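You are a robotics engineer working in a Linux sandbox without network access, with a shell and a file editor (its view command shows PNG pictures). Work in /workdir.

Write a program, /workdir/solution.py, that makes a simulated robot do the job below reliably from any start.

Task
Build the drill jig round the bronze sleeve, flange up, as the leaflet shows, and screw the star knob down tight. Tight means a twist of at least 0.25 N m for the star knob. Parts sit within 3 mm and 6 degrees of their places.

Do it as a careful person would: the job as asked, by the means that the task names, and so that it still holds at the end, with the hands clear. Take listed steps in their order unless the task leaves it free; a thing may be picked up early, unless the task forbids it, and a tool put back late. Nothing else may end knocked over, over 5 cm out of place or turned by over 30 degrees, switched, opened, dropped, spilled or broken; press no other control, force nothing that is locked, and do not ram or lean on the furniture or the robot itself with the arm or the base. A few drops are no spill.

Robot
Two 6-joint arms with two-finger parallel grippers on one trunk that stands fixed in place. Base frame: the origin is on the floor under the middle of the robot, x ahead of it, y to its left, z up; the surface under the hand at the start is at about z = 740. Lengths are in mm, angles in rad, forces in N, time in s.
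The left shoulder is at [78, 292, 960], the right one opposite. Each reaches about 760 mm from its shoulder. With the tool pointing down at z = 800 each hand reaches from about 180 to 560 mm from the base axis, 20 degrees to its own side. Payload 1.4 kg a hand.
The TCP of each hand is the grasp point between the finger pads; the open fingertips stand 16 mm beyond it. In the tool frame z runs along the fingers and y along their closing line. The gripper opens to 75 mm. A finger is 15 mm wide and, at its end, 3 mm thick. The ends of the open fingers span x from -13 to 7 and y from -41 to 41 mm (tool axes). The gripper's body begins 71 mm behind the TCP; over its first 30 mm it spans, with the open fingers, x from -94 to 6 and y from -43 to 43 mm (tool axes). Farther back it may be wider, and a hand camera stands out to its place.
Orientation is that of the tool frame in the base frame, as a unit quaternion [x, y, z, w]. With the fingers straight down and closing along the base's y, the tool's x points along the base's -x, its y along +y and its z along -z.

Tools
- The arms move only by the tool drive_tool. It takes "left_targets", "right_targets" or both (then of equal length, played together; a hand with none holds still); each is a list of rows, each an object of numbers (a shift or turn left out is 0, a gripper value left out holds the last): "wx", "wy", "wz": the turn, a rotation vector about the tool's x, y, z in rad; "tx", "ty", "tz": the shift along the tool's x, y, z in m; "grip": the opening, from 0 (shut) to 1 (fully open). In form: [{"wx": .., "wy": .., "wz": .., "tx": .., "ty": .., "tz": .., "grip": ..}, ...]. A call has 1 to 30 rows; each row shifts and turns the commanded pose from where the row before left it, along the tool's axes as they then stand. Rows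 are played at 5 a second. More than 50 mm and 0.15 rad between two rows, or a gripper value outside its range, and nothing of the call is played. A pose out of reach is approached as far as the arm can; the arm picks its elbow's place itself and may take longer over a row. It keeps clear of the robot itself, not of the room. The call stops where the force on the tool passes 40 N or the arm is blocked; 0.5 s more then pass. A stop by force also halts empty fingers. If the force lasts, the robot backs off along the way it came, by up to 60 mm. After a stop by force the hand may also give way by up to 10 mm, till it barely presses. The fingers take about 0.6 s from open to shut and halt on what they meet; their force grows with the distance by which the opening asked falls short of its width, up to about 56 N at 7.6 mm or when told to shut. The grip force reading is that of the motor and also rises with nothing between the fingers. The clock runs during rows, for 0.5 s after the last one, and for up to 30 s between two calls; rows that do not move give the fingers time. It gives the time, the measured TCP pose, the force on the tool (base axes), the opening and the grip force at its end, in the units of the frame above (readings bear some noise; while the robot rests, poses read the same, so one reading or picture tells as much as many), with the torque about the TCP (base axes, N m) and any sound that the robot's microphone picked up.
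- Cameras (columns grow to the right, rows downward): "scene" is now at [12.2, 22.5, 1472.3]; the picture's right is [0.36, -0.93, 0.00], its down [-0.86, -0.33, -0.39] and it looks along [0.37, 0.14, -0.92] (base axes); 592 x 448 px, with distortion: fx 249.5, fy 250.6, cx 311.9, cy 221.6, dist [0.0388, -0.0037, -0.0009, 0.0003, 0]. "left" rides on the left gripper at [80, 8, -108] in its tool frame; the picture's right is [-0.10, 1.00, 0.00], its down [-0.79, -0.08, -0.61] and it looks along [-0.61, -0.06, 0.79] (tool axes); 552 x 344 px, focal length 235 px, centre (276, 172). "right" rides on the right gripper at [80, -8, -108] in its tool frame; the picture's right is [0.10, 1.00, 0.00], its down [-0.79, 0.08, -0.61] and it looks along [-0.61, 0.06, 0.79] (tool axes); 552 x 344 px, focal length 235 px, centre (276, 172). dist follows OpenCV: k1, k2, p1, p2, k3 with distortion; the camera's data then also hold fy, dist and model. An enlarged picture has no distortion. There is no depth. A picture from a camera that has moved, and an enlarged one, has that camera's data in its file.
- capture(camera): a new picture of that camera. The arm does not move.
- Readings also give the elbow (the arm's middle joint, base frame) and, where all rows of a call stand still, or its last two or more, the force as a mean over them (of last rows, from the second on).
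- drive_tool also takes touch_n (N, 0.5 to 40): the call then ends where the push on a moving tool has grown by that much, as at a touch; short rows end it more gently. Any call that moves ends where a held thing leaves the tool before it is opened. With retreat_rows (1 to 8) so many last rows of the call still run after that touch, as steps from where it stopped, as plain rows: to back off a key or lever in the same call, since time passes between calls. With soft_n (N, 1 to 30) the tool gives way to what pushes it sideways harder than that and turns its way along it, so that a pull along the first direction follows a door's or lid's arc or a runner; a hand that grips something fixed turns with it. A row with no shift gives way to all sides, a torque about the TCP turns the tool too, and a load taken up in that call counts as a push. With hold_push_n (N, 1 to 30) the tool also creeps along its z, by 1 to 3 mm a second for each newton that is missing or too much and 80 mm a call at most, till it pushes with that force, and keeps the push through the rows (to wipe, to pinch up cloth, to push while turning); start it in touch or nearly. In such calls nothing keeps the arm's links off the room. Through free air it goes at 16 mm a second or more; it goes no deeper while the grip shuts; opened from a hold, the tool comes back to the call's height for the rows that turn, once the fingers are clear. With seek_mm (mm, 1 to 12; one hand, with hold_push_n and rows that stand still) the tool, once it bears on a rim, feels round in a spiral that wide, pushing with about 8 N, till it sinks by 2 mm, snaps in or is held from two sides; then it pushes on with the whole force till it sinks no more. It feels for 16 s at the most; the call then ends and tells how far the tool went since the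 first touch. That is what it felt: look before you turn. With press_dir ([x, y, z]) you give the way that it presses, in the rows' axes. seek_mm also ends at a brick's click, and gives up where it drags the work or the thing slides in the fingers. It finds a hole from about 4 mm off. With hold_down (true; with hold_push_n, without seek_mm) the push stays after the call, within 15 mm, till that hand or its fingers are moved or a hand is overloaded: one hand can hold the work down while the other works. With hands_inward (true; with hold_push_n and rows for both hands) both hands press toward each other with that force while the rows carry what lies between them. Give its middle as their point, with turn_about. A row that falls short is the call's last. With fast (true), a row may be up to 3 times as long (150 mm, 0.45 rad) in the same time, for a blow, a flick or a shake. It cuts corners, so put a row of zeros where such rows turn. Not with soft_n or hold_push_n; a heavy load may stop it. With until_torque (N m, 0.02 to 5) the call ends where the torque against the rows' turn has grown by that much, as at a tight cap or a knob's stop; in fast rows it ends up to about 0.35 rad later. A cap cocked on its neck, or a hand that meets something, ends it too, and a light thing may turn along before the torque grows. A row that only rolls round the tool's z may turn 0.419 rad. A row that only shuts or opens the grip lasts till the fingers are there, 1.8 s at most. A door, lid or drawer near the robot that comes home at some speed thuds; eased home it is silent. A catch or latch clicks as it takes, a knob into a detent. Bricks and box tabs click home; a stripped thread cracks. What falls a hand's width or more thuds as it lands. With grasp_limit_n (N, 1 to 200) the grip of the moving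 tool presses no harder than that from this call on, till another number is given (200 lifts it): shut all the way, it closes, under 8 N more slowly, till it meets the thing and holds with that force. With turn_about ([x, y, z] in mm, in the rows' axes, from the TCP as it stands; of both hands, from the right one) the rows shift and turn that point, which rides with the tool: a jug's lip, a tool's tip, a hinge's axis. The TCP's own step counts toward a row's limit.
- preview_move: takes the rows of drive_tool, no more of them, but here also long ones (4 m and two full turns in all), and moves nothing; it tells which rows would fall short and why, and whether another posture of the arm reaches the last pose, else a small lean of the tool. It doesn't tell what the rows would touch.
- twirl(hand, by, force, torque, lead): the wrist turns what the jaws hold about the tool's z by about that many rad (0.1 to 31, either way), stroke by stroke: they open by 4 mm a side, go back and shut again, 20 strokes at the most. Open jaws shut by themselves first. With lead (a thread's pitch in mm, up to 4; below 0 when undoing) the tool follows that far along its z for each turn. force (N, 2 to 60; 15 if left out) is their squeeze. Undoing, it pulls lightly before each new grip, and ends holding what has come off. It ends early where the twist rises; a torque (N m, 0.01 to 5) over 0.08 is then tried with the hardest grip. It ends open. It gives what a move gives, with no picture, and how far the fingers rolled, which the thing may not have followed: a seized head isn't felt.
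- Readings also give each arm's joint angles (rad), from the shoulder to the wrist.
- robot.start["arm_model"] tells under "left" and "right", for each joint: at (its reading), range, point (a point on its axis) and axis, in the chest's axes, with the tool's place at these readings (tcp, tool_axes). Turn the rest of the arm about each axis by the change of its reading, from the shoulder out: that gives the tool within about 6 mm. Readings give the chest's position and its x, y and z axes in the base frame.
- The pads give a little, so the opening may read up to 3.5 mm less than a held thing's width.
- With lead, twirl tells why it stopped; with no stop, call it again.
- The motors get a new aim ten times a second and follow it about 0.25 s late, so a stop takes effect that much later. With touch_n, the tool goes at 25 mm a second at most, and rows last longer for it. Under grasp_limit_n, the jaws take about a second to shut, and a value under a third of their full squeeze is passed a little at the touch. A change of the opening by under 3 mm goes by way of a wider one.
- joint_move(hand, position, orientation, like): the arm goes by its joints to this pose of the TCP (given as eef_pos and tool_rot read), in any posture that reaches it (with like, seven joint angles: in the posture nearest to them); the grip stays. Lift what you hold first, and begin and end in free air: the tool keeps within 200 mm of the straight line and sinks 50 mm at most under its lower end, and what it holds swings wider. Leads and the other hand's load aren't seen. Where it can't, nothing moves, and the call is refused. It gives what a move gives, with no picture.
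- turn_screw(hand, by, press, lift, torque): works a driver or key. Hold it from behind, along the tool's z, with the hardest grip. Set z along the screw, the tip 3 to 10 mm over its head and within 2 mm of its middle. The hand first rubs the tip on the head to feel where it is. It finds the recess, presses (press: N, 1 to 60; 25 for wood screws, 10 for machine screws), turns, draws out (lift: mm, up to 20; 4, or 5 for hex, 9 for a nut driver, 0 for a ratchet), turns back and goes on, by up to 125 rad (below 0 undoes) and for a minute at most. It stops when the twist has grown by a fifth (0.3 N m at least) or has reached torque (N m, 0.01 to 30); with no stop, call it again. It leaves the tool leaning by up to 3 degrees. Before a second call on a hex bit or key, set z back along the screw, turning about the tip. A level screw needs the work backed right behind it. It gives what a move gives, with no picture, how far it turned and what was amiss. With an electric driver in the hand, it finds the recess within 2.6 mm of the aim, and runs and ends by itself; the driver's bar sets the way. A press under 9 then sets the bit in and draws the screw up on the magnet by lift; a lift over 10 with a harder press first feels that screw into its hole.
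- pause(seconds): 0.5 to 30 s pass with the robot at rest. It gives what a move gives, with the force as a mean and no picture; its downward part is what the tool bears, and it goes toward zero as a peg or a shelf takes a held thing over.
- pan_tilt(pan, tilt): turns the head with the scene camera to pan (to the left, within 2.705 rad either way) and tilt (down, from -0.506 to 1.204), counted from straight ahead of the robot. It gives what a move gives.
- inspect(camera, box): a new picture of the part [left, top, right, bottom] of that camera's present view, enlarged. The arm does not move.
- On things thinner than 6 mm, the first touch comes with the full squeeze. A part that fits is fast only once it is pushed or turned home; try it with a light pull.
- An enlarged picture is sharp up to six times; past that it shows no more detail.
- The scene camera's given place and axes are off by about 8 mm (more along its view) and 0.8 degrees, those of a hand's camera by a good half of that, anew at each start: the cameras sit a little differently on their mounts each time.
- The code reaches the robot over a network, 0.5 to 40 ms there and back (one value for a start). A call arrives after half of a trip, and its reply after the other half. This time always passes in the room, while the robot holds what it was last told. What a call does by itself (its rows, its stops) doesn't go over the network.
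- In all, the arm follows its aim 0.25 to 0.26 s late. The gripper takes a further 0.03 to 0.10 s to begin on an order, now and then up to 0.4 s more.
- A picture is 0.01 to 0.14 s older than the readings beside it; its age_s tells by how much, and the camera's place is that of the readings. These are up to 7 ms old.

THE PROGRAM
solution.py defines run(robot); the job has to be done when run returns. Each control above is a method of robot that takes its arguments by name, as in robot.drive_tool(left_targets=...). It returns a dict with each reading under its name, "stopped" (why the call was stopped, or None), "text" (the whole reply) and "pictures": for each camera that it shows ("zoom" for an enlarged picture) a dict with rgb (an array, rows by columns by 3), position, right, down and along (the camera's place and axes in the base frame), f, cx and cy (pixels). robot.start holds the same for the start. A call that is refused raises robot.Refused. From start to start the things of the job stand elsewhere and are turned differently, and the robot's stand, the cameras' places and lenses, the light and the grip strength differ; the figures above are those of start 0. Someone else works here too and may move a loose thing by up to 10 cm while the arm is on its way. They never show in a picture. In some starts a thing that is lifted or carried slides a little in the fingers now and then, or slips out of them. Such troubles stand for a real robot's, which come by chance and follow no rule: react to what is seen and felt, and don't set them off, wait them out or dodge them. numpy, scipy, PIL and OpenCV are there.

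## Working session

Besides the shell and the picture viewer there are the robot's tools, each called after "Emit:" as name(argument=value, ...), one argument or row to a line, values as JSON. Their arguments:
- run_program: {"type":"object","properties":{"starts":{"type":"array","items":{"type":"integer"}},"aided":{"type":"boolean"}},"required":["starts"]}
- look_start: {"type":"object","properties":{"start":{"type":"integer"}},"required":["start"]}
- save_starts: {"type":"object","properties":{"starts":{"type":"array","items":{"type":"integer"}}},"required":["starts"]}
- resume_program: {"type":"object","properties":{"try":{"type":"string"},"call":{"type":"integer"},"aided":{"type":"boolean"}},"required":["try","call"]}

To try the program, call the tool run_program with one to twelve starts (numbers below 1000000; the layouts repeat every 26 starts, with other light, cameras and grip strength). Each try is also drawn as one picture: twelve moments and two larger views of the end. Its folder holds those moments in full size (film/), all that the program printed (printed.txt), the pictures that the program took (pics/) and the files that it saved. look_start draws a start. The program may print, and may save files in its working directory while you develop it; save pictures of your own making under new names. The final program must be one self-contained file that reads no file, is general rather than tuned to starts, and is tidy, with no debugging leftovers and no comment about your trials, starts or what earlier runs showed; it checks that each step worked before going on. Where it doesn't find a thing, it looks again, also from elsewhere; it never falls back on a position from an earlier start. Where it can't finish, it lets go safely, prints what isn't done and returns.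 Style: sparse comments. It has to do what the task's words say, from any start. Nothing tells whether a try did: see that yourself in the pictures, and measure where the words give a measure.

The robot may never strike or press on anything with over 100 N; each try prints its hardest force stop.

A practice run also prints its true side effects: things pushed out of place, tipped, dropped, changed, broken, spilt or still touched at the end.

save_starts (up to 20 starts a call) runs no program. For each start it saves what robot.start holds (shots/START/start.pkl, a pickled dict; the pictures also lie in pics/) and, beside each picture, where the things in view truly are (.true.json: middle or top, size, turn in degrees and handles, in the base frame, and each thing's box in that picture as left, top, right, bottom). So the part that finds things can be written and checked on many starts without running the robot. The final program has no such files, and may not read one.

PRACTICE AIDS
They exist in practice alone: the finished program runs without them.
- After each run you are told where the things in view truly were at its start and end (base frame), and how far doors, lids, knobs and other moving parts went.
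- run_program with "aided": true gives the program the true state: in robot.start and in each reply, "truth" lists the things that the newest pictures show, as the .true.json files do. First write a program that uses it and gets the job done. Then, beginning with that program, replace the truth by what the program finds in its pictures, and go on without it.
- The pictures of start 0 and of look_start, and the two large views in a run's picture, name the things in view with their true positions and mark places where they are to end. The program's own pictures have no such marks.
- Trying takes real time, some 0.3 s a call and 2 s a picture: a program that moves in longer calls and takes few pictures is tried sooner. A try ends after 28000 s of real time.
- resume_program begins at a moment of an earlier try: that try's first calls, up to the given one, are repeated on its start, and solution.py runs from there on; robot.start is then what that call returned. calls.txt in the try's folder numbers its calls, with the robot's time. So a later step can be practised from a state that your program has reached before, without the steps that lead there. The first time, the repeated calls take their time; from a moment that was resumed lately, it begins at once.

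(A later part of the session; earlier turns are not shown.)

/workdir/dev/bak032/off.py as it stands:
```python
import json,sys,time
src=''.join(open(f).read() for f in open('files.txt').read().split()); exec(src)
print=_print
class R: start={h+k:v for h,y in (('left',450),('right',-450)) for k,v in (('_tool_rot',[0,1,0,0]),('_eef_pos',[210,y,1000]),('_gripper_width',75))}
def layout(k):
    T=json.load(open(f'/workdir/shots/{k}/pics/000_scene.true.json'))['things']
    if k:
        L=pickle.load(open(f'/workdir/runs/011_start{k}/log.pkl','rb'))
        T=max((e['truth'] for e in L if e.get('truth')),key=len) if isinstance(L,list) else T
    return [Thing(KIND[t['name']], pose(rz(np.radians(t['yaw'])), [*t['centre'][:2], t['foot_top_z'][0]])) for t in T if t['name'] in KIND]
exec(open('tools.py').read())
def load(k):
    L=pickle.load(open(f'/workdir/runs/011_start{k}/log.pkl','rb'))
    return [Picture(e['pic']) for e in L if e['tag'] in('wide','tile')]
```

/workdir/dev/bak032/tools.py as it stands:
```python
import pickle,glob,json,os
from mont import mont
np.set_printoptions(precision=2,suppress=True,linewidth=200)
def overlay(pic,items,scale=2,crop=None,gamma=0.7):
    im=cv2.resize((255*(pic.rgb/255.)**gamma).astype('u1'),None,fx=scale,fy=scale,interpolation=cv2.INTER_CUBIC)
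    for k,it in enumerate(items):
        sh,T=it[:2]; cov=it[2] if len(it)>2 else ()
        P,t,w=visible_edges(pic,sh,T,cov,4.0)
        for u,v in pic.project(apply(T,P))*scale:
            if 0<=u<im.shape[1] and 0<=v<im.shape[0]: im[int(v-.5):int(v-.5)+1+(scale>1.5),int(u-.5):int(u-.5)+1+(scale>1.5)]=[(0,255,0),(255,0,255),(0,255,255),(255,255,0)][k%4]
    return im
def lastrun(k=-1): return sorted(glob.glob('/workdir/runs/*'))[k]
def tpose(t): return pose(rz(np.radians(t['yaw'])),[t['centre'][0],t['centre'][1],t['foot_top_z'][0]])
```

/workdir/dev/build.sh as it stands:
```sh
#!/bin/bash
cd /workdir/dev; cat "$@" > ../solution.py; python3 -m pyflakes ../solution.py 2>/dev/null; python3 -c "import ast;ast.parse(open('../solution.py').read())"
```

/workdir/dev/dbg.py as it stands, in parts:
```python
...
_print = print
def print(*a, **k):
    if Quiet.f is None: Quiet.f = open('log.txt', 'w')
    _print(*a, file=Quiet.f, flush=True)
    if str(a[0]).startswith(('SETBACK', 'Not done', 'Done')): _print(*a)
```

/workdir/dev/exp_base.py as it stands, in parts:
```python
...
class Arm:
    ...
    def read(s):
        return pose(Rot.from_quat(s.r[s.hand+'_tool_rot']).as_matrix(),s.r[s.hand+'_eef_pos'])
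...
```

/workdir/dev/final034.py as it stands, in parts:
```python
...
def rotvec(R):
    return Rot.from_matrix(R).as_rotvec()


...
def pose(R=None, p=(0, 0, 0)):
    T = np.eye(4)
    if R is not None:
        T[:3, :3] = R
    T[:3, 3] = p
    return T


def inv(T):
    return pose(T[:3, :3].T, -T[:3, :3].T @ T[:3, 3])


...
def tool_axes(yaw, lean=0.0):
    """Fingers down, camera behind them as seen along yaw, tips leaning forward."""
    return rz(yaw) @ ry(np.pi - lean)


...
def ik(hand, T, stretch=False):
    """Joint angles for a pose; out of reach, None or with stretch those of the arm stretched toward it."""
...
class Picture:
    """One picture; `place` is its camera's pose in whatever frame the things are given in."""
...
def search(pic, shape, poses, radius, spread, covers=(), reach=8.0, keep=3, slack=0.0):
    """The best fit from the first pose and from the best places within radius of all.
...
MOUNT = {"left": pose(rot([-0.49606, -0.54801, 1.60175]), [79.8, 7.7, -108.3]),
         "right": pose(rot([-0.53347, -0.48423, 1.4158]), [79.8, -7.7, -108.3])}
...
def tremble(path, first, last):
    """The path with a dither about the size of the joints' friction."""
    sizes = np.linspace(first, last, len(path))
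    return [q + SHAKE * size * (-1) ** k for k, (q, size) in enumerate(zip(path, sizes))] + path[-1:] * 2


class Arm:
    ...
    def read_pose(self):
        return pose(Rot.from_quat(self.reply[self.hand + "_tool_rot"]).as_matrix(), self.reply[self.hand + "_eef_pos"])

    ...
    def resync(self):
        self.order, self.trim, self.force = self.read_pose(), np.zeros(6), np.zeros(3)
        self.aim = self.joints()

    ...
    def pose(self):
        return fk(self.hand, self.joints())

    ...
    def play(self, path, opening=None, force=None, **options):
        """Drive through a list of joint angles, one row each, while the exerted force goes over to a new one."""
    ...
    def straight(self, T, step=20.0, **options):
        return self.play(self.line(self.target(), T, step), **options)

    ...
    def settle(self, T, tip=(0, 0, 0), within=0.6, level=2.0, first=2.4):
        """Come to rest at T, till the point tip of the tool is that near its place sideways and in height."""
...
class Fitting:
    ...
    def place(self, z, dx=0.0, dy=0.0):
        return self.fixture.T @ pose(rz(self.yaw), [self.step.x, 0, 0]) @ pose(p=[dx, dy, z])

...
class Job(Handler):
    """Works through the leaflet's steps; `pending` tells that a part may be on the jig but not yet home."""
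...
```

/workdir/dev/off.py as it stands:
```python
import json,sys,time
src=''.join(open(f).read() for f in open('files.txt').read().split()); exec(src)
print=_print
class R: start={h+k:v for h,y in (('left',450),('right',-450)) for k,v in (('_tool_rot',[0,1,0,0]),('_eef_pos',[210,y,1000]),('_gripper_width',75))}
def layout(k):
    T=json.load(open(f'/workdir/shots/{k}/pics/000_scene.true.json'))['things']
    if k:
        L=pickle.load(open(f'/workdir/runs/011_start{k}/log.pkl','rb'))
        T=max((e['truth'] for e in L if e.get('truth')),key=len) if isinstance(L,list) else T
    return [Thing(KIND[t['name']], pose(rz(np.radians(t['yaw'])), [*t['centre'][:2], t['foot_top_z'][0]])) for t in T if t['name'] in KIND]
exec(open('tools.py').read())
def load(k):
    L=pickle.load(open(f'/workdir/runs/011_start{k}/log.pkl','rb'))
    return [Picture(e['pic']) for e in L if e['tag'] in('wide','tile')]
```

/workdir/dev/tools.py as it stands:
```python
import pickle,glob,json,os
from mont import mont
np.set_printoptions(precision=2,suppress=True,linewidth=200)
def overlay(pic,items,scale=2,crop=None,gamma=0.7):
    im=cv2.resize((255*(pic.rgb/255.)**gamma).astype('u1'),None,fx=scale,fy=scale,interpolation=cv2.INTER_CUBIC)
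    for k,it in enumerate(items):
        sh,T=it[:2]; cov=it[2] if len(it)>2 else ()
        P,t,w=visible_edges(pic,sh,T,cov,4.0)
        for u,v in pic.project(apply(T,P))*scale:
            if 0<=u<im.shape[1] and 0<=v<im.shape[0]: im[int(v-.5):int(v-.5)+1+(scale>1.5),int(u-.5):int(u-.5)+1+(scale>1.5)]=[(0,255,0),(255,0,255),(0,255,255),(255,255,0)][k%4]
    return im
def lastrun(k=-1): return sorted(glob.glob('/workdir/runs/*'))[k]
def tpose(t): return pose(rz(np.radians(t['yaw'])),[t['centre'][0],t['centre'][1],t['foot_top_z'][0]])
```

```bash
cd /workdir/runs; sed -n '/^sleeve.*cost/,/^bush.*cost/p' 035_start25/log.txt | cut -c1-200 | head -170
```

```text
sleeve left cost 4.9 [10. 15.] (array([420., -25.]), array([0., 0., 1.])) t 500.1
  locate sleeve 0.68 641 [433.66 374.79 737.68] [-0.21 -1.52  1.02] 
  locate sleeve 0.69 678 [433.93 374.75 737.96] [ 0.27 -0.04  0.28] 
  at grasp [-0.48 -0.8  -1.2 ]
  width 58.1 51.7
  load 0.70 635 [-0.83  0.32  0.13] [ 0.34  0.36 -0.04] 58.1
  load 0.68 629 [0.01 0.12 0.03] [ 0.07 -0.04 -0.01] 58.1
  down 12 14.66141891029406
  down 3 2.2047211143524237
  down -5 1.1373398487504573
  locate sleeve 0.67 597 [418.02 -26.43 739.46] [ 0.3   0.01 -0.88] 
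  locate sleeve 0.78 378 [411.1  -27.53 739.91] [-6.92 -1.1   0.45] 
sleeve right cost 0.0 [10. 15.] False t 575.5
  locate sleeve 0.72 643 [411.16 -28.73 740.83] [ 0.06 -1.2   0.92] 
  locate sleeve 0.74 680 [409.91 -27.31 740.68] [-1.25  1.43 -0.15] 
  at grasp [ 0.81 -0.72  0.45]
  width 57.6 51.8
Setback: the sleeve slipped out
SETBACK the sleeve slipped out 601.3 
STOP 602.2 stopped in row 3 (right hand): the held thing left the tool; the commanded pose is now the measured one []
STOCK [('leaflet', 798, 52), ('base', 451, -170), ('holder', 621, -122), ('plate', 595, 373), ('sleeve', 422, -29, 'LYING'), ('knob', 638, 119), ('pillar', 638, -39), ('pillar', 627, -94), ('collar', 
  other state 0.73 / 0.73 365 [-0.53 -0.81  0.24]
  locate sleeve 0.73 365 [405.75 -29.96 755.37] [-16.56  -1.14  -0.61] [-0.53 -0.81  0.24]
sleeve right cost 4.9 [-42. 180.] (array([445., -25.]), array([0., 0., 1.])) t 638.3
  locate sleeve 0.70 562 [405.61 -31.33 756.1 ] [-0.14 -1.37  0.73] [-0.53 -0.81  0.24]
  locate sleeve 0.68 595 [405.23 -31.47 756.23] [-0.38 -0.14  0.13] [-0.53 -0.81  0.24]
  locate sleeve 0.65 548 [405.17 -31.75 756.34] [-0.06 -0.28  0.11] [-0.53 -0.81  0.24]
  at grasp [ 0.55 -0.15  0.05]
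  width 57.8 52.0
  load 0.65 527 [ 0.    0.05 -0.33] [ 0.04 -0.02  0.03] 57.8
  load 0.60 528 [0.08 0.01 0.12] [ 0.01 -0.08  0.01] 57.8
  down 12 15.312794386847372
  down 3 5.890552910721453
  down -5 3.3654620219983826
  down -13 2.6925929671899667
  locate sleeve 0.73 518 [442.97 -18.68 742.34] [ 0.54 -0.09 -0.07] 
  locate sleeve 0.78 499 [444.85 -19.31 740.92] [ 1.88 -0.63 -1.42] 
sleeve right cost 0.2 [20. 15.] False t 725.9
  locate sleeve 0.74 650 [444.16 -19.73 740.25] [-0.69 -0.42 -0.66] 
  locate sleeve 0.75 721 [443.59 -19.01 740.46] [-0.57  0.71  0.21] 
  at grasp [ 0.26 -1.22 -0.69]
  width 57.5 52.4
  load 0.77 676 [-0.04 -0.03  0.16] [ 0.03 -0.44 -0.01] 57.5
  load 0.76 674 [ 0.04 -0.02  0.04] [-0.   -0.05 -0.  ] 57.5
  jig 0.79 469 [-16.98  -2.97   0.72] [-0.17  0.31]
  part at [ 15.18  -0.24 168.97] [-0.44  0.23  0.87]
  jig 0.75 647 [ 0.18 -0.13 -0.4 ] [-0.31  0.33]
  part at [  0.56  -0.16 152.64] [ 0.08  0.18 -0.17]
  pushed [-5.61  0.04 -8.81] [-2.6, -0.2, -6.9] [-0.4  0. ]
  load 0.76 676 [-0.08 -0.1  -0.04] [-0.11  0.02  0.02] 57.5
  jig 0.76 463 [-1.42 -0.02 -0.58] [-0.08  0.3 ]
  part at [ 0.77 -0.41 96.56] [-0.12 -0.5   0.1 ]
  pushed [-1.21  0.51 -9.92] [-0.8, -0.3, -5.1] [-0.4  0. ]
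  seat push 2 [-2.04  0.59 -0.96]
  jig 0.78 326 [-2.13  0.13 -0.44] [0.07 0.46]
  seen 0.82 303 [ 0.05 -0.09 -0.4 ]
  locate pillar 0.81 172 [609.7  -98.59 744.55] [-17.36  -4.52  -0.04] 
pillar right cost 2.7 [36. 90.] False t 824.1
  locate pillar 0.77 220 [610.15 -99.71 746.72] [ 0.45 -1.12  2.17] 
  locate pillar 0.74 235 [609.42 -98.85 746.89] [-0.72  0.86  0.17] 
  at grasp [-0.68 -0.26 -2.8 ]
  locate pillar 0.75 235 [609.31 -99.19 746.83] [-0.11 -0.34 -0.06] 
  at grasp [ 0.22 -0.44 -1.02]
  width 19.8 51.7
  load 0.72 233 [-0.21 -0.17 -1.3 ] [-0.3   1.72  0.09] 19.8
  load 0.75 234 [ 0.02  0.01 -0.11] [-0.04  0.38  0.01] 19.8
  jig 0.72 546 [2.92 0.36 0.74] [-0.09 -0.18]
  part at [  1.61   3.05 101.01] [-0.14  1.09 -0.01]
  load 0.74 235 [-0.06  0.01 -0.5 ] [-0.09  1.12  0.03] 19.8
  jig 0.77 706 [-0.67 -1.19  0.1 ] [-0.13 -0.26]
  part at [ 1.05 -0.62 21.93] [0.15 1.19 0.07]
  jig 0.76 710 [0.08 0.13 0.11] [-0.27 -0.24]
  part at [-0.1   0.23 23.51] [ 0.25 -0.1   0.07]
  pushed [-1.57 -0.86 -2.92] [-2.9, -0.1, 0.8] [-0.82  0.  ]
  load 0.78 217 [ 0.48 -0.02  1.  ] [ 0.25 -3.28 -0.1 ] 19.8
  jig 0.77 686 [-0.87  0.16 -1.42] [-0.08 -0.17]
  part at [-1.24 -1.69 19.68] [-0.19 -3.16 -0.24]
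  load 0.74 236 [-0.72 -0.02 -0.74] [-0.23  2.92  0.07] 19.8
  jig 0.77 716 [0.56 0.81 1.19] [-0.22 -0.22]
  part at [-1.64  0.22 22.62] [0.09 3.07 0.05]
  jig 0.76 702 [-0.23 -0.47  0.39] [-0.13 -0.23]
  part at [ 0.07  2.67 22.17] [0.26 0.01 0.04]
  jig 0.77 710 [ 0.28  0.01 -0.37] [-0.17 -0.16]
  part at [-0.31  0.46 25.83] [ 0.16 -0.05 -0.13]
  pushed [ -0.59   0.6  -10.92] [0.3, 1.9, -1.3] [-2.32  0.  ]
  seat push 2 [ 1.43  0.54 -2.18]
  jig 0.78 601 [-0.77  0.54 -0.78] [-0.05 -0.28]
  seen 0.70 146 [ 0.22 -0.21 -0.44]
  locate pillar 0.82 172 [621.28 -43.6  744.53] [ 0.42  0.24 -0.09] 
pillar right cost 1.9 [44. 15.] False t 970.3
  locate pillar 0.81 229 [622.86 -45.49 746.86] [ 1.58 -1.89  2.33] 
  locate pillar 0.81 224 [621.85 -44.01 745.54] [-1.02  1.48 -1.32] 
  at grasp [ 0.71 -1.69  0.72]
  width 20.2 52.0
  load 0.76 233 [-2.95  0.14 -1.62] [-0.05  2.44  0.01] 20.1
  load 0.74 226 [ 0.02 -0.15 -0.04] [-0.14  0.12  0.04] 20.1
  jig 0.71 566 [ 0.37 -1.22 -0.  ] [-0.2   0.59]
  part at [  0.91   1.   103.37] [ 1.   -0.59  0.14]
  load 0.71 225 [-0.43 -0.26 -0.23] [-0.07  0.12  0.02] 19.8
  jig 0.75 491 [-1.47 -0.45  0.61] [-0.21  0.62]
  part at [ 0.71 -0.03 23.37] [-0.03  0.24  0.39]
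  pushed [-1.35  0.46 -7.85] [2.1, 1.2, -1.5] [-0.84  0.  ]
  seat push 2 [ 0.68  0.4  -1.16]
  jig 0.76 425 [-1.36  0.49 -0.81] [-0.17  0.23]
  seen 0.72 169 [ 0.32 -0.13  0.11]
  locate plate 0.77 418 [599.39 369.32 737.63] [20.65  1.7  -2.25] 
plate left cost 6.7 [36.  0.] (array([470., -25.]), array([0., 0., 1.])) t 1075.9
  locate plate 0.70 551 [599.84 371.12 738.38] [0.44 1.79 0.75] 
  locate plate 0.72 594 [600.13 370.53 738.69] [ 0.29 -0.59  0.3 ] 
  at grasp [-2.08  0.63 -1.61]
  locate plate 0.72 586 [599.98 370.79 738.12] [-0.15  0.26 -0.57] 
  at grasp [-0.52 -0.18 -0.26]
  width 49.4 51.5
  load 0.70 540 [ 0.22 -0.   -0.44] [ 1.07 -0.39  0.18] 49.4
  load 0.69 539 [-0.16  0.1   0.1 ] [ 0.11  0.02 -0.02] 49.4
  down 12 3.7371514801457124
  down 3 1.3251756745805778
  locate plate 0.74 511 [466.09 -23.5  739.58] [-0.28  0.32  0.34] 
  locate plate 0.83 383 [461.75 -23.65 741.9 ] [-4.33 -0.14  2.32] 
plate right cost 0.1 [10.  0.] False t 1172.2
  locate plate 0.83 458 [460.29 -24.19 741.08] [-1.47 -0.54 -0.82] 
  locate plate 0.82 449 [460.4  -25.07 740.5 ] [ 0.12 -0.89 -0.58] 
  at grasp [0.4  0.62 1.65]
  width 49.5 51.9
  load 0.78 429 [-0.03 -0.15 -0.21] [-0.4  -0.14  0.06] 49.5
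TRACE 1207.7  order [ 0.16  0.44  1.43  0.98 -0.01  0.2 ] read [0.6  1.03 0.38 1.31 0.06 0.63] [0.604, 1.037, 0.0, 0.365, 1.316, 1.634, 0.634]
STOP 1207.7 None ["right hand out of reach, approached as far as the arm can: row 7 (row 7: the arm can't take that pose from this posture; short by 8.0 mm and 0.017 rad)"]
STOP 1209.2 stopped in row 5 (right hand): the held thing left the tool; the commanded pose is now the measured one []
Setback: the plate slipped out
SETBACK the plate slipped out 1209.2 
STOCK [('leaflet', 798, 52), ('base', 451, -170), ('holder', 619, -122), ('plate', 465, -60), ('knob', 638, 119), ('collar', 528, 158), ('bush', 437, 74), ('bush', 445, -299)] missing []
  locate plate 0.80 327 [447.72 -62.22 739.08] [-17.27  -2.58  -0.51] 
plate right cost 0.6 [20.  0.] False t 1237.7
  locate plate 0.83 480 [447.54 -62.91 741.22] [-0.19 -0.69  2.14] 
  locate plate 0.84 481 [447.53 -62.78 741.02] [-0.01  0.13 -0.2 ] 
  at grasp [ 0.43 -0.57 -0.02]
  width 49.7 51.8
  load 0.78 449 [-0.2  -0.19 -0.3 ] [-0.46 -0.07  0.07] 49.7
  load 0.73 449 [-0.15  0.09  0.09] [-0.14  0.14 -0.01] 49.7
  jig 0.72 492 [-1.07 -1.85 -1.48] [-0.42  0.5 ]
  part at [  1.76 -67.36 173.03] [-0.13 -0.19  0.96]
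  jig 0.58 188 [-0.47  2.13 -0.43] [ 0.08 -0.27]
  part at [ -1.53 -30.41 159.12] [-0.71 -0.62  0.01]
  load 0.73 450 [ 0.15  0.05 -0.18] [ 0.11 -0.09  0.16] 49.7
  jig 0.79 122 [-0.17 -0.53  1.21] [-0.07  0.16]
  part at [  0.77  -0.46 150.85] [ 0.68  0.08 -0.08]
  pushed [ -1.28   0.72 -11.28] [-1.4, -0.3, -2.1] [-0.42  0.  ]
  load 0.77 386 [-0.22 -0.2   0.16] [-0.11  0.16 -0.07] 49.7
  jig 0.81 151 [-0.52 -0.84  1.26] [0.06 0.35]
  part at [  0.3    0.03 109.93] [ 0.06  0.23 -0.27]
  pushed [-1.26  0.51 -9.13] [-3.6, -2.4, -2.3] [-0.42  0.  ]
  seat push 2 [-1.14  0.12 -2.06]
  jig 0.80 171 [-0.87  0.05 -1.11] [0.02 0.31]
  seen 0.80 337 [ 0.06 -0.13 -0.76]
  locate bush 0.79 173 [ 420.89 -299.39  739.55] [-6.75  2.22 -0.31] 
bush right cost 0.7 [ 0. 30.] False t 1342.8
```

```bash
cd /workdir/runs; for d in 035_start25 035_start267 032_start16 032_start17 032_start18 032_start19 032_start21 032_start22 032_start23 032_start37 033_start39 033_start46 033_start48; do echo $d; sed -n '/strokes/,$p' $d/log.txt | grep "seen" | awk '{printf "%s/%s ", $2,$3}'; echo; done; sed -n '/strokes/,+22p' 035_start267/log.txt | cut -c1-150
```

```text
035_start25
0.76/105 0.73/107 0.74/110 0.79/116 0.77/108 0.78/118 0.80/114 0.79/117 0.80/121 0.79/121 0.81/126 0.77/121 0.81/107 
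035_start267
0.66/92 0.64/90 0.66/93 0.69/93 0.68/93 0.66/93 0.67/95 0.67/95 0.74/99 0.74/99 0.76/97 0.76/102 0.82/110 
032_start16
0.80/94 0.80/103 0.82/102 0.84/103 0.81/103 0.81/104 0.81/104 0.86/106 0.86/108 0.83/108 0.86/108 0.85/107 0.80/107 
032_start17
0.74/109 0.75/111 0.76/112 0.77/118 0.76/115 0.74/119 0.76/118 0.75/122 0.76/124 0.77/124 0.77/116 0.76/128 0.90/101 
032_start18
0.89/108 0.89/108 0.90/108 0.90/108 0.90/108 0.91/108 0.92/108 0.90/109 0.91/107 0.90/109 0.93/107 0.91/107 0.89/107 
032_start19
0.77/102 0.73/106 0.79/108 0.72/105 0.79/108 0.78/108 0.78/108 0.76/108 0.81/108 0.83/108 0.82/108 0.82/108 0.80/90 
032_start21
0.81/101 0.81/104 0.84/101 0.83/104 0.80/104 0.83/106 0.84/104 0.84/106 0.84/106 0.85/106 0.83/106 0.84/106 0.84/87 
032_start22
0.74/108 0.78/121 0.77/118 0.77/107 0.75/111 0.76/113 0.75/109 0.78/115 0.78/114 0.77/116 0.79/115 0.80/123 0.86/101 
032_start23
0.79/104 0.81/108 0.82/108 0.82/108 0.82/108 0.81/107 0.81/107 0.80/107 0.81/107 0.81/107 0.80/107 0.80/107 0.80/107 
032_start37
0.80/98 0.79/77 0.82/79 0.78/76 0.85/79 0.82/85 0.85/87 0.83/86 0.84/86 0.83/86 0.82/87 0.85/88 0.89/106 
033_start39
0.82/103 0.82/101 0.82/104 0.82/102 0.84/105 0.86/107 0.85/108 0.85/106 0.85/108 0.86/107 0.86/108 0.85/107 0.81/107 
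033_start46
0.84/105 0.87/108 0.84/110 0.85/110 0.84/107 0.86/109 0.85/109 0.85/109 0.86/110 0.87/109 0.87/108 0.85/110 0.86/130 
033_start48
0.78/105 0.81/116 0.77/111 0.82/118 0.83/121 0.83/114 0.82/118 0.83/121 0.80/120 0.82/122 0.80/126 0.81/124 0.88/103 
  strokes -3.9489969389957476 -1.3089969389957476 0.011003061004252246
  turn False 0.25 -2.184 [  1.72   1.04 139.87] [-0.2, -0.32, 0.09] 40.3
  turn False 0.25 -3.041 [ -0.16   2.46 139.84] [-0.28, 0.01, 0.09] 40.3
  turn False 0.36 -3.856 [ -1.41   1.45 139.15] [-0.85, -0.52, 0.05] 40.3
  jig 0.68 674 [ 0.71 -0.06 -0.49] [-0.04 -0.25]
  seen 0.66 92 [ 0.67 -0.36  8.93]
  turn False 0.26 -1.554 [  0.53  -0.09 141.91] [0.19, -0.06, 0.07] 39.8
  turn False 0.21 -2.431 [  0.51   0.98 142.4 ] [-0.47, 0.05, 0.07] 39.8
  turn False 0.19 -3.288 [ -0.71   1.62 142.11] [0.02, 0.66, 0.04] 39.8
  turn False 0.21 -3.928 [ -1.77   1.15 141.37] [-0.27, 0.25, 0.08] 39.8
  jig 0.69 716 [ 0.36 -0.1   0.14] [-0.03 -0.14]
  seen 0.64 90 [ 0.55 -0.22  8.42]
  turn False 0.21 -1.667 [  0.07  -0.4  140.16] [0.02, 0.0, 0.07] 39.9
  turn False 0.24 -2.520 [  0.3    0.75 140.43] [-0.29, -0.21, 0.09] 39.9
  turn False 0.11 -3.402 [ -0.6    1.15 140.46] [0.09, 0.66, 0.05] 39.9
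  turn False 0.20 -3.929 [ -1.25   1.04 139.94] [-0.22, 0.31, 0.07] 39.9
  jig 0.69 707 [-0.23  0.41 -0.18] [-0.04 -0.14]
  seen 0.66 93 [ 0.62 -0.23  7.61]
  turn False 0.14 -1.661 [ -0.37   0.05 138.6 ] [-0.17, -0.55, 0.09] 39.8
  turn False 0.18 -2.524 [  0.53   0.58 138.98] [-0.22, 0.42, 0.08] 39.8
  turn False 0.30 -3.385 [ -0.63   1.46 138.59] [-0.33, -0.3, 0.11] 39.8
  turn False 0.31 -3.918 [ -1.43   1.09 138.15] [-0.69, -0.03, 0.01] 39.8
  jig 0.68 705 [ 0.32 -0.45 -0.17] [-0.06 -0.18]
```

```bash
cd /workdir/dev; cat > jp.py <<'E'
exec(open('off.py').read())
import glob,os
run,hand,a,b=sys.argv[1],sys.argv[2],int(sys.argv[3]),int(sys.argv[4])
for f in sorted(glob.glob(f'/workdir/runs/{run}/pics/*_zoom.json'),key=lambda f:int(os.path.basename(f).split('_')[0])):
    n=int(os.path.basename(f).split('_')[0]); d=json.load(open(f))
    if not a<=n<=b or d['position'][2]>1400: continue
    T=Picture({**d,'rgb':np.zeros((2,2,3))}).place@inv(MOUNT[hand]); q=ik(hand,T,True)
    _print(n,T[:3,3].round(),'lean %.0f'%np.degrees(np.arctan2(-T[2,0],-T[2,2])),q)
E
python3 jp.py 034_start25 right 540 790; python3 jp.py 034_start25 right 1030 1100; grep -h "out of reach" ../runs/0[23]*/log.txt | cut -c1-200 | tail -20
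```

```text
547 [ 501. -163.  832.] lean 42 [ 0.13  0.74  1.46  0.81 -0.72 -1.41]
551 [591. -37. 933.] lean 49 [0.46 0.69 1.28 0.3  0.06 0.18]
556 [625. -21. 881.] lean 48 [0.46 0.93 1.07 0.3  0.05 0.15]
561 [625. -21. 840.] lean 48 [0.46 0.98 1.14 0.18 0.04 0.15]
569 [625. -22. 837.] lean 48 [0.46 0.99 1.13 0.19 0.05 0.15]
571 [625. -20. 839.] lean 48 [0.46 0.99 1.12 0.2  0.05 0.15]
579 [626. -21. 878.] lean 48 [0.46 0.94 1.04 0.32 0.05 0.15]
583 [ 381. -158.  938.] lean 50 [ 0.42 -0.23  2.42  0.08  0.04  0.14]
584 [ 381. -158.  938.] lean 50 [ 0.42 -0.23  2.42  0.08  0.04  0.14]
589 [ 381. -156.  858.] lean 50 [ 0.42 -0.01  2.6  -0.32  0.04  0.15]
590 [ 381. -156.  858.] lean 50 [ 0.42 -0.01  2.6  -0.32  0.04  0.15]
592 [ 380. -156.  857.] lean 49 [ 0.43 -0.01  2.6  -0.32  0.05  0.15]
600 [ 378. -155.  839.] lean 50 [ 0.43  0.06  2.64 -0.43  0.05  0.15]
606 [566. 348. 815.] lean 33 [ 0.86  1.43  0.3   0.9  -0.32 -0.28]
611 [597. 382. 778.] lean 28 [ 0.87  1.47  0.3   0.93 -0.24 -0.26]
617 [596. 383. 760.] lean 27 [ 0.87  1.5   0.3   0.91 -0.23 -0.25]
623 [595. 384. 800.] lean 27 [ 0.87  1.45  0.3   0.97 -0.24 -0.25]
627 [479. -12. 789.] lean 27 [0.63 0.85 1.41 0.49 0.28 0.75]
637 [476.  -8. 776.] lean 26 [0.64 0.87 1.43 0.46 0.27 0.76]
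640 [475.   6. 819.] lean 12 [0.59 1.02 0.94 0.94 0.02 0.6 ]
647 [474.   2. 784.] lean 13 [0.6  1.03 1.05 0.82 0.06 0.62]
654 [472.   2. 763.] lean 12 [0.6  1.08 1.05 0.79 0.06 0.62]
662 [474.   2. 807.] lean 13 [0.6  1.02 0.99 0.91 0.06 0.62]
673 [ 429. -228.  930.] lean 6 [ 0.17  0.47  1.43  1.13 -0.02  0.17]
674 [ 429. -228.  930.] lean 6 [ 0.17  0.47  1.43  1.13 -0.02  0.17]
682 [ 416. -191.  927.] lean 6 [ 0.26  0.46  1.45  1.12 -0.    0.27]
690 [ 419. -191.  927.] lean 6 [ 0.26  0.47  1.44  1.12 -0.01  0.27]
698 [ 419. -190.  927.] lean 6 [ 0.26  0.47  1.44  1.12 -0.01  0.27]
706 [ 419. -160.  924.] lean 7 [0.34 0.5  1.41 1.11 0.   0.35]
714 [ 419. -162.  923.] lean 6 [0.33 0.5  1.41 1.11 0.   0.34]
723 [ 419. -161.  924.] lean 6 [0.33 0.5  1.41 1.12 0.   0.34]
731 [ 418. -191.  928.] lean 6 [ 0.26  0.47  1.44  1.12 -0.01  0.27]
732 [ 418. -191.  928.] lean 6 [ 0.26  0.47  1.44  1.12 -0.01  0.27]
740 [ 417. -190.  925.] lean 6 [ 0.26  0.47  1.45  1.12 -0.    0.28]
748 [ 417. -190.  928.] lean 6 [ 0.26  0.47  1.44  1.13 -0.    0.28]
756 [ 418. -160.  922.] lean 6 [0.34 0.51 1.41 1.12 0.01 0.35]
757 [ 418. -160.  922.] lean 6 [0.34 0.51 1.41 1.12 0.01 0.35]
765 [ 417. -161.  922.] lean 6 [0.33 0.51 1.41 1.12 0.   0.35]
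774 [ 418. -160.  922.] lean 6 [0.34 0.5  1.41 1.12 0.01 0.35]
782 [ 416. -191.  928.] lean 5 [ 0.26  0.47  1.44  1.13 -0.    0.28]
783 [ 416. -191.  928.] lean 5 [ 0.26  0.47  1.44  1.13 -0.    0.28]
1036 [ 444. -417.  795.] lean 12 [-0.32  0.64  1.72  0.57 -0.05 -0.01]
1045 [ 447. -419.  787.] lean 12 [-0.32  0.67  1.7   0.56 -0.05 -0.01]
1059 [ 474. -417.  828.] lean 5 [-0.29  0.81  1.28  0.97 -0.04 -0.  ]
1062 [ 450. -418.  782.] lean 4 [-0.31  0.8   1.5   0.76 -0.04 -0.01]
1067 [ 448. -418.  761.] lean 4 [-0.31  0.84  1.53  0.7  -0.03 -0.  ]
1074 [ 447. -418.  799.] lean 4 [-0.31  0.77  1.48  0.83 -0.03  0.  ]
1077 [ 469. -219.  928.] lean 4 [ 0.16  0.69  1.09  1.28 -0.04  0.16]
1078 [ 469. -219.  928.] lean 4 [ 0.16  0.69  1.09  1.28 -0.04  0.16]
1081 [ 447. -182.  918.] lean 4 [ 0.25  0.63  1.24  1.2  -0.04  0.26]
1086 [ 444. -151.  914.] lean 4 [ 0.32  0.66  1.2   1.2  -0.04  0.32]
1089 [ 446. -152.  912.] lean 4 [ 0.32  0.66  1.21  1.19 -0.04  0.33]
1091 [ 445. -153.  913.] lean 4 [ 0.31  0.66  1.2   1.19 -0.04  0.33]
1098 [ 446. -152.  873.] lean 4 [ 0.31  0.69  1.32  1.05 -0.05  0.32]
1099 [ 446. -152.  873.] lean 4 [ 0.31  0.69  1.32  1.05 -0.05  0.32]
STOP 1173.8 None ['left hand out of reach, approached as far as the arm can: row 29 (row 29: joint 4 at its end (1 is at the shoulder); short by 9.0 mm and 0.035 rad)']
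STOP 1612.8 None ['left hand out of reach, approached as far as the arm can: row 7 (row 7: joint 4 at its end (1 is at the shoulder); short by 12.0 mm and 0.035 rad)']
STOP 254.6 None ["left hand out of reach, approached as far as the arm can: row 17 (row 17: the arm would meet the robot's body; short by 13.0 mm and 0.052 rad)"]
STOP 583.7 None ["left hand out of reach, approached as far as the arm can: row 1 (row 1: the arm can't take that pose from this posture; short by 7.0 mm and 0.105 rad)"]
STOP 1032.5 None ['left hand out of reach, approached as far as the arm can: row 7 (row 7: joint 4 at its end (1 is at the shoulder); short by 4.0 mm and 0.0 rad)']
STOP 1207.7 None ["right hand out of reach, approached as far as the arm can: row 7 (row 7: the arm can't take that pose from this posture; short by 8.0 mm and 0.017 rad)"]
```

```bash
cd /workdir/dev; cat > exp_reach.py <<'E'


def run(robot):
    j = Job(robot); a = j.arms[1]
    def rows(n, d):
        v = a0[:3, :3].T @ np.array(d) / 1000
        return [dict(tx=float(v[0]), ty=float(v[1]), tz=float(v[2]))] * n
    for lean, d in ((0.2, [0, 0, 20.]), (0.5, [20., 0, 0]), (0.5, [45., 0, 0])):
        T = pose(tool_axes(0, lean), [500 + 200 * (lean - 0.2), -300, 900])
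        a.straight(T); a.settle(T)
        a0, p0 = a.order.copy(), a.read_pose()
        _print('order-read', a0[:3, 3] - p0[:3, 3], rotvec(a0[:3, :3] @ p0[:3, :3].T), 'trim', a.trim)
        r = a.reply = robot.drive_tool(right_targets=rows(20, d))
        _print(r['stopped'], '|', r['text'].split('clock')[0]); p1 = a.read_pose()
        _print('went', p1[:3, 3] - p0[:3, 3], rotvec(p1[:3, :3] @ p0[:3, :3].T), r['right_joint angles'])
        import re
        n = int(re.search(r'row (\d+)', r['text']).group(1))
        a.reply = robot.drive_tool(right_targets=rows(n, -np.array(d)))
        a.play(tremble([a.aim] * 10, 2, 0.5)); p2 = a.read_pose()
        _print('back', n, p2[:3, 3] - p0[:3, 3], rotvec(p2[:3, :3] @ p0[:3, :3].T))
        a.resync()
E
./build.sh $(cat files.txt) exp_reach.py
```

```text
(no output)
```

Emit:
run_program(
  starts=[0],
)

```text
start 0: the program ran to its end; ended at 53 s after 26 calls; force stops 0; side effects: none; picture: runs/036_start0/film.png
truly, at the start (base frame, mm): jig base middle [319.0, 145.0, 814.0], turned -171.0 degrees; rest ring middle [464.0, 63.0, 746.0], turned 159.0 degrees; bronze sleeve middle [504.0, 238.0, 771.0], turned -69.0 degrees; guide pillar middle [529.0, -174.0, 796.0], turned -92.0 degrees; drill bush middle [327.0, -195.0, 752.0], turned -138.0 degrees; guide pillar middle [526.0, -230.0, 796.0], turned -92.0 degrees; drill bush middle [402.0, 7.0, 752.0], turned 160.0 degrees; bush plate middle [433.0, 356.0, 746.0], turned -41.0 degrees; clamping collar middle [368.0, -50.0, 753.0], turned -83.0 degrees; star knob middle [600.0, -243.0, 753.0], turned 175.0 degrees; pillar holder middle [525.0, -258.0, 750.0], turned -92.0 degrees
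truly, at the end (base frame, mm): jig base middle [319.0, 145.0, 814.0], turned -171.0 degrees; rest ring middle [464.0, 63.0, 746.0], turned 159.0 degrees; bronze sleeve middle [504.0, 238.0, 771.0], turned -69.0 degrees; guide pillar middle [529.0, -174.0, 796.0], turned -92.0 degrees; drill bush middle [327.0, -195.0, 752.0], turned -138.0 degrees; guide pillar middle [526.0, -230.0, 796.0], turned -92.0 degrees; drill bush middle [402.0, 7.0, 752.0], turned 160.0 degrees; bush plate middle [433.0, 356.0, 746.0], turned -41.0 degrees; clamping collar middle [368.0, -50.0, 753.0], turned -83.0 degrees; star knob middle [600.0, -243.0, 753.0], turned 175.0 degrees; pillar holder middle [525.0, -258.0, 750.0], turned -92.0 degrees; leaflet middle [787.0, -7.0, 873.0], turned -97.0 degrees
order-read [-0.43 -0.14  3.8 ] [ 0.   -0.01  0.  ] trim [-0.   -0.01  0.   -0.   -0.   -0.  ]
None | 
went [ -1.6  -1.  113.7] [ 0.   -0.02 -0.  ] [0.0, 0.744, 0.0, 0.649, 1.529, 1.573, 0.0]
back 6 [ -2.9   0.6 -11.2] [ 0.   -0.01 -0.  ]
order-read [-0.44 -0.44 -3.01] [-0.  0. -0.] trim [ 0.    0.    0.01 -0.    0.    0.  ]
None | 
went [86.6  1.6  7.7] [-0.   -0.03  0.  ] [0.003, 1.162, 0.0, 0.356, 1.098, 1.571, 0.003]
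back 5 [-18.   -0.5  -3.4] [0. 0. 0.]
order-read [-0.94 -0.14 -4.06] [0.   0.01 0.  ] trim [-0.    0.01  0.   -0.   -0.    0.  ]
None | 
went [89.6  0.5 11.3] [-0.   -0.04 -0.  ] [0.0, 1.164, 0.0, 0.347, 1.091, 1.573, 0.005]
back 2 [-7.6  0.  -3.4] [0. 0. 0.]
```

```bash
cd /workdir/runs/034_start25; python3 - <<'E'
import glob,os
L=[l.split() for l in open('calls.txt')]
P=sorted(int(os.path.basename(f).split('_')[0]) for f in glob.glob('pics/*_zoom.json'))
ins=[l for l in L if l[3]=='inspect']
print(len(P),len(ins))
m={l[0]:p for l,p in zip(ins,P)}
prev=0
for l in L:
    if 1425<float(l[1])<1560: print(l[0],l[1],'%.1f'%(float(l[1])-prev),l[3],m.get(l[0],''))
    prev=float(l[1])
E
ls pics | grep -v zoom | tr '\n' ' '
```

```text
314 314
581 1426.3 1.5 drive_tool 
582 1427.9 1.6 drive_tool 
583 1430.6 2.7 drive_tool 
584 1430.7 0.1 inspect 637
585 1437.3 6.6 drive_tool 
586 1444.1 6.8 drive_tool 
587 1444.1 0.0 inspect 640
588 1447.2 3.1 drive_tool 
589 1450.8 3.6 drive_tool 
590 1452.5 1.7 drive_tool 
591 1454.3 1.8 drive_tool 
592 1456.0 1.7 drive_tool 
593 1457.9 1.9 drive_tool 
594 1457.9 0.0 inspect 647
595 1460.9 3.0 drive_tool 
596 1462.6 1.7 drive_tool 
597 1465.0 2.4 drive_tool 
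598 1466.7 1.7 drive_tool 
599 1468.5 1.8 drive_tool 
600 1470.2 1.7 drive_tool 
601 1470.3 0.1 inspect 654
602 1472.2 1.9 drive_tool 
603 1473.7 1.5 drive_tool 
604 1475.8 2.1 drive_tool 
605 1477.4 1.6 drive_tool 
606 1479.9 2.5 drive_tool 
607 1481.7 1.8 drive_tool 
608 1483.4 1.7 drive_tool 
609 1483.5 0.1 inspect 662
610 1485.9 2.4 drive_tool 
611 1492.5 6.6 drive_tool 
612 1494.8 2.3 drive_tool 
613 1496.6 1.8 drive_tool 
614 1498.3 1.7 drive_tool 
615 1500.1 1.8 drive_tool 
616 1501.8 1.7 drive_tool 
617 1503.6 1.8 drive_tool 
618 1505.3 1.7 drive_tool 
619 1505.4 0.1 inspect 673
620 1505.6 0.2 inspect 674
621 1510.0 4.4 drive_tool 
622 1511.8 1.8 drive_tool 
623 1513.5 1.7 drive_tool 
624 1515.2 1.7 drive_tool 
625 1517.0 1.8 drive_tool 
626 1518.8 1.8 drive_tool 
627 1520.5 1.7 drive_tool 
628 1520.5 0.0 inspect 682
629 1523.1 2.6 drive_tool 
630 1524.9 1.8 drive_tool 
631 1526.6 1.7 drive_tool 
632 1528.4 1.8 drive_tool 
633 1530.1 1.7 drive_tool 
634 1531.9 1.8 drive_tool 
635 1533.6 1.7 drive_tool 
636 1533.7 0.1 inspect 690
637 1536.3 2.6 drive_tool 
638 1538.0 1.7 drive_tool 
639 1539.8 1.8 drive_tool 
640 1541.5 1.7 drive_tool 
641 1543.3 1.8 drive_tool 
642 1545.0 1.7 drive_tool 
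643 1546.8 1.8 drive_tool 
644 1546.8 0.0 inspect 698
645 1550.0 3.2 drive_tool 
646 1551.7 1.7 drive_tool 
647 1553.5 1.8 drive_tool 
648 1555.2 1.7 drive_tool 
649 1557.0 1.8 drive_tool 
650 1558.7 1.7 drive_tool 
000_left.json 000_left.png 000_right.json 000_right.png 000_scene.json 000_scene.png 005_scene.json 005_scene.png 1048_scene.json 1048_scene.png 1389_scene.json 1389_scene.png 1583_scene.json 1583_scene.png 255_scene.json 255_scene.png 288_scene.json 288_scene.png 334_scene.json 334_scene.png 
```

```bash
cd /workdir/dev; python3 pv.py 034_start25 6 0.55 225 400; python3 jp.py 034_start25 left 225 340
```

```text
227 [ 377. -141.  892.] lean 25 [-0.98  0.99  0.71  1.08 -0.24 -0.58]
229 [ 316. -118.  886.] lean 36 [-1.11  0.6   1.48  0.59 -0.43 -0.65]
231 [427. -89. 894.] lean 25 [-0.79  0.93  0.83  1.02  0.23  0.56]
233 [358. -59. 887.] lean 37 [-0.88  0.41  1.79  0.3  -0.   -0.  ]
236 [412. 381. 868.] lean 10 [ 0.22  0.42  1.75  0.8  -0.02 -0.05]
239 [430. 385. 822.] lean 9 [ 0.23  0.56  1.73  0.69 -0.01 -0.05]
242 [431. 385. 804.] lean 10 [ 0.23  0.59  1.76  0.62 -0.01 -0.05]
250 [430. 384. 843.] lean 9 [ 0.22  0.53  1.69  0.76 -0.02 -0.06]
267 [487. 244. 874.] lean -12 [-0.25  1.01  0.8   1.49 -0.14  0.75]
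270 [482. 255. 830.] lean -13 [-0.24  1.    0.99  1.31 -0.16  0.77]
275 [482. 255. 806.] lean -13 [-0.24  1.03  1.04  1.24 -0.16  0.77]
283 [480. 256. 844.] lean -14 [-0.24  0.99  0.97  1.36 -0.16  0.77]
299 [493. 284. 861.] lean 34 [0.09 0.87 1.08 1.45 0.55 2.05]
305 [479. 246. 820.] lean -31 [ 0.13  1.05  1.08  1.3   0.46 -1.  ]
308 [478. 246. 788.] lean -30 [ 0.12  1.1   1.11  1.21  0.45 -1.01]
316 [482. 246. 783.] lean -30 [ 0.12  1.12  1.09  1.2   0.45 -1.01]
321 [479. 245. 781.] lean -30 [ 0.12  1.12  1.11  1.19  0.45 -1.01]
329 [478. 245. 821.] lean -30 [ 0.12  1.05  1.07  1.3   0.45 -1.01]
```

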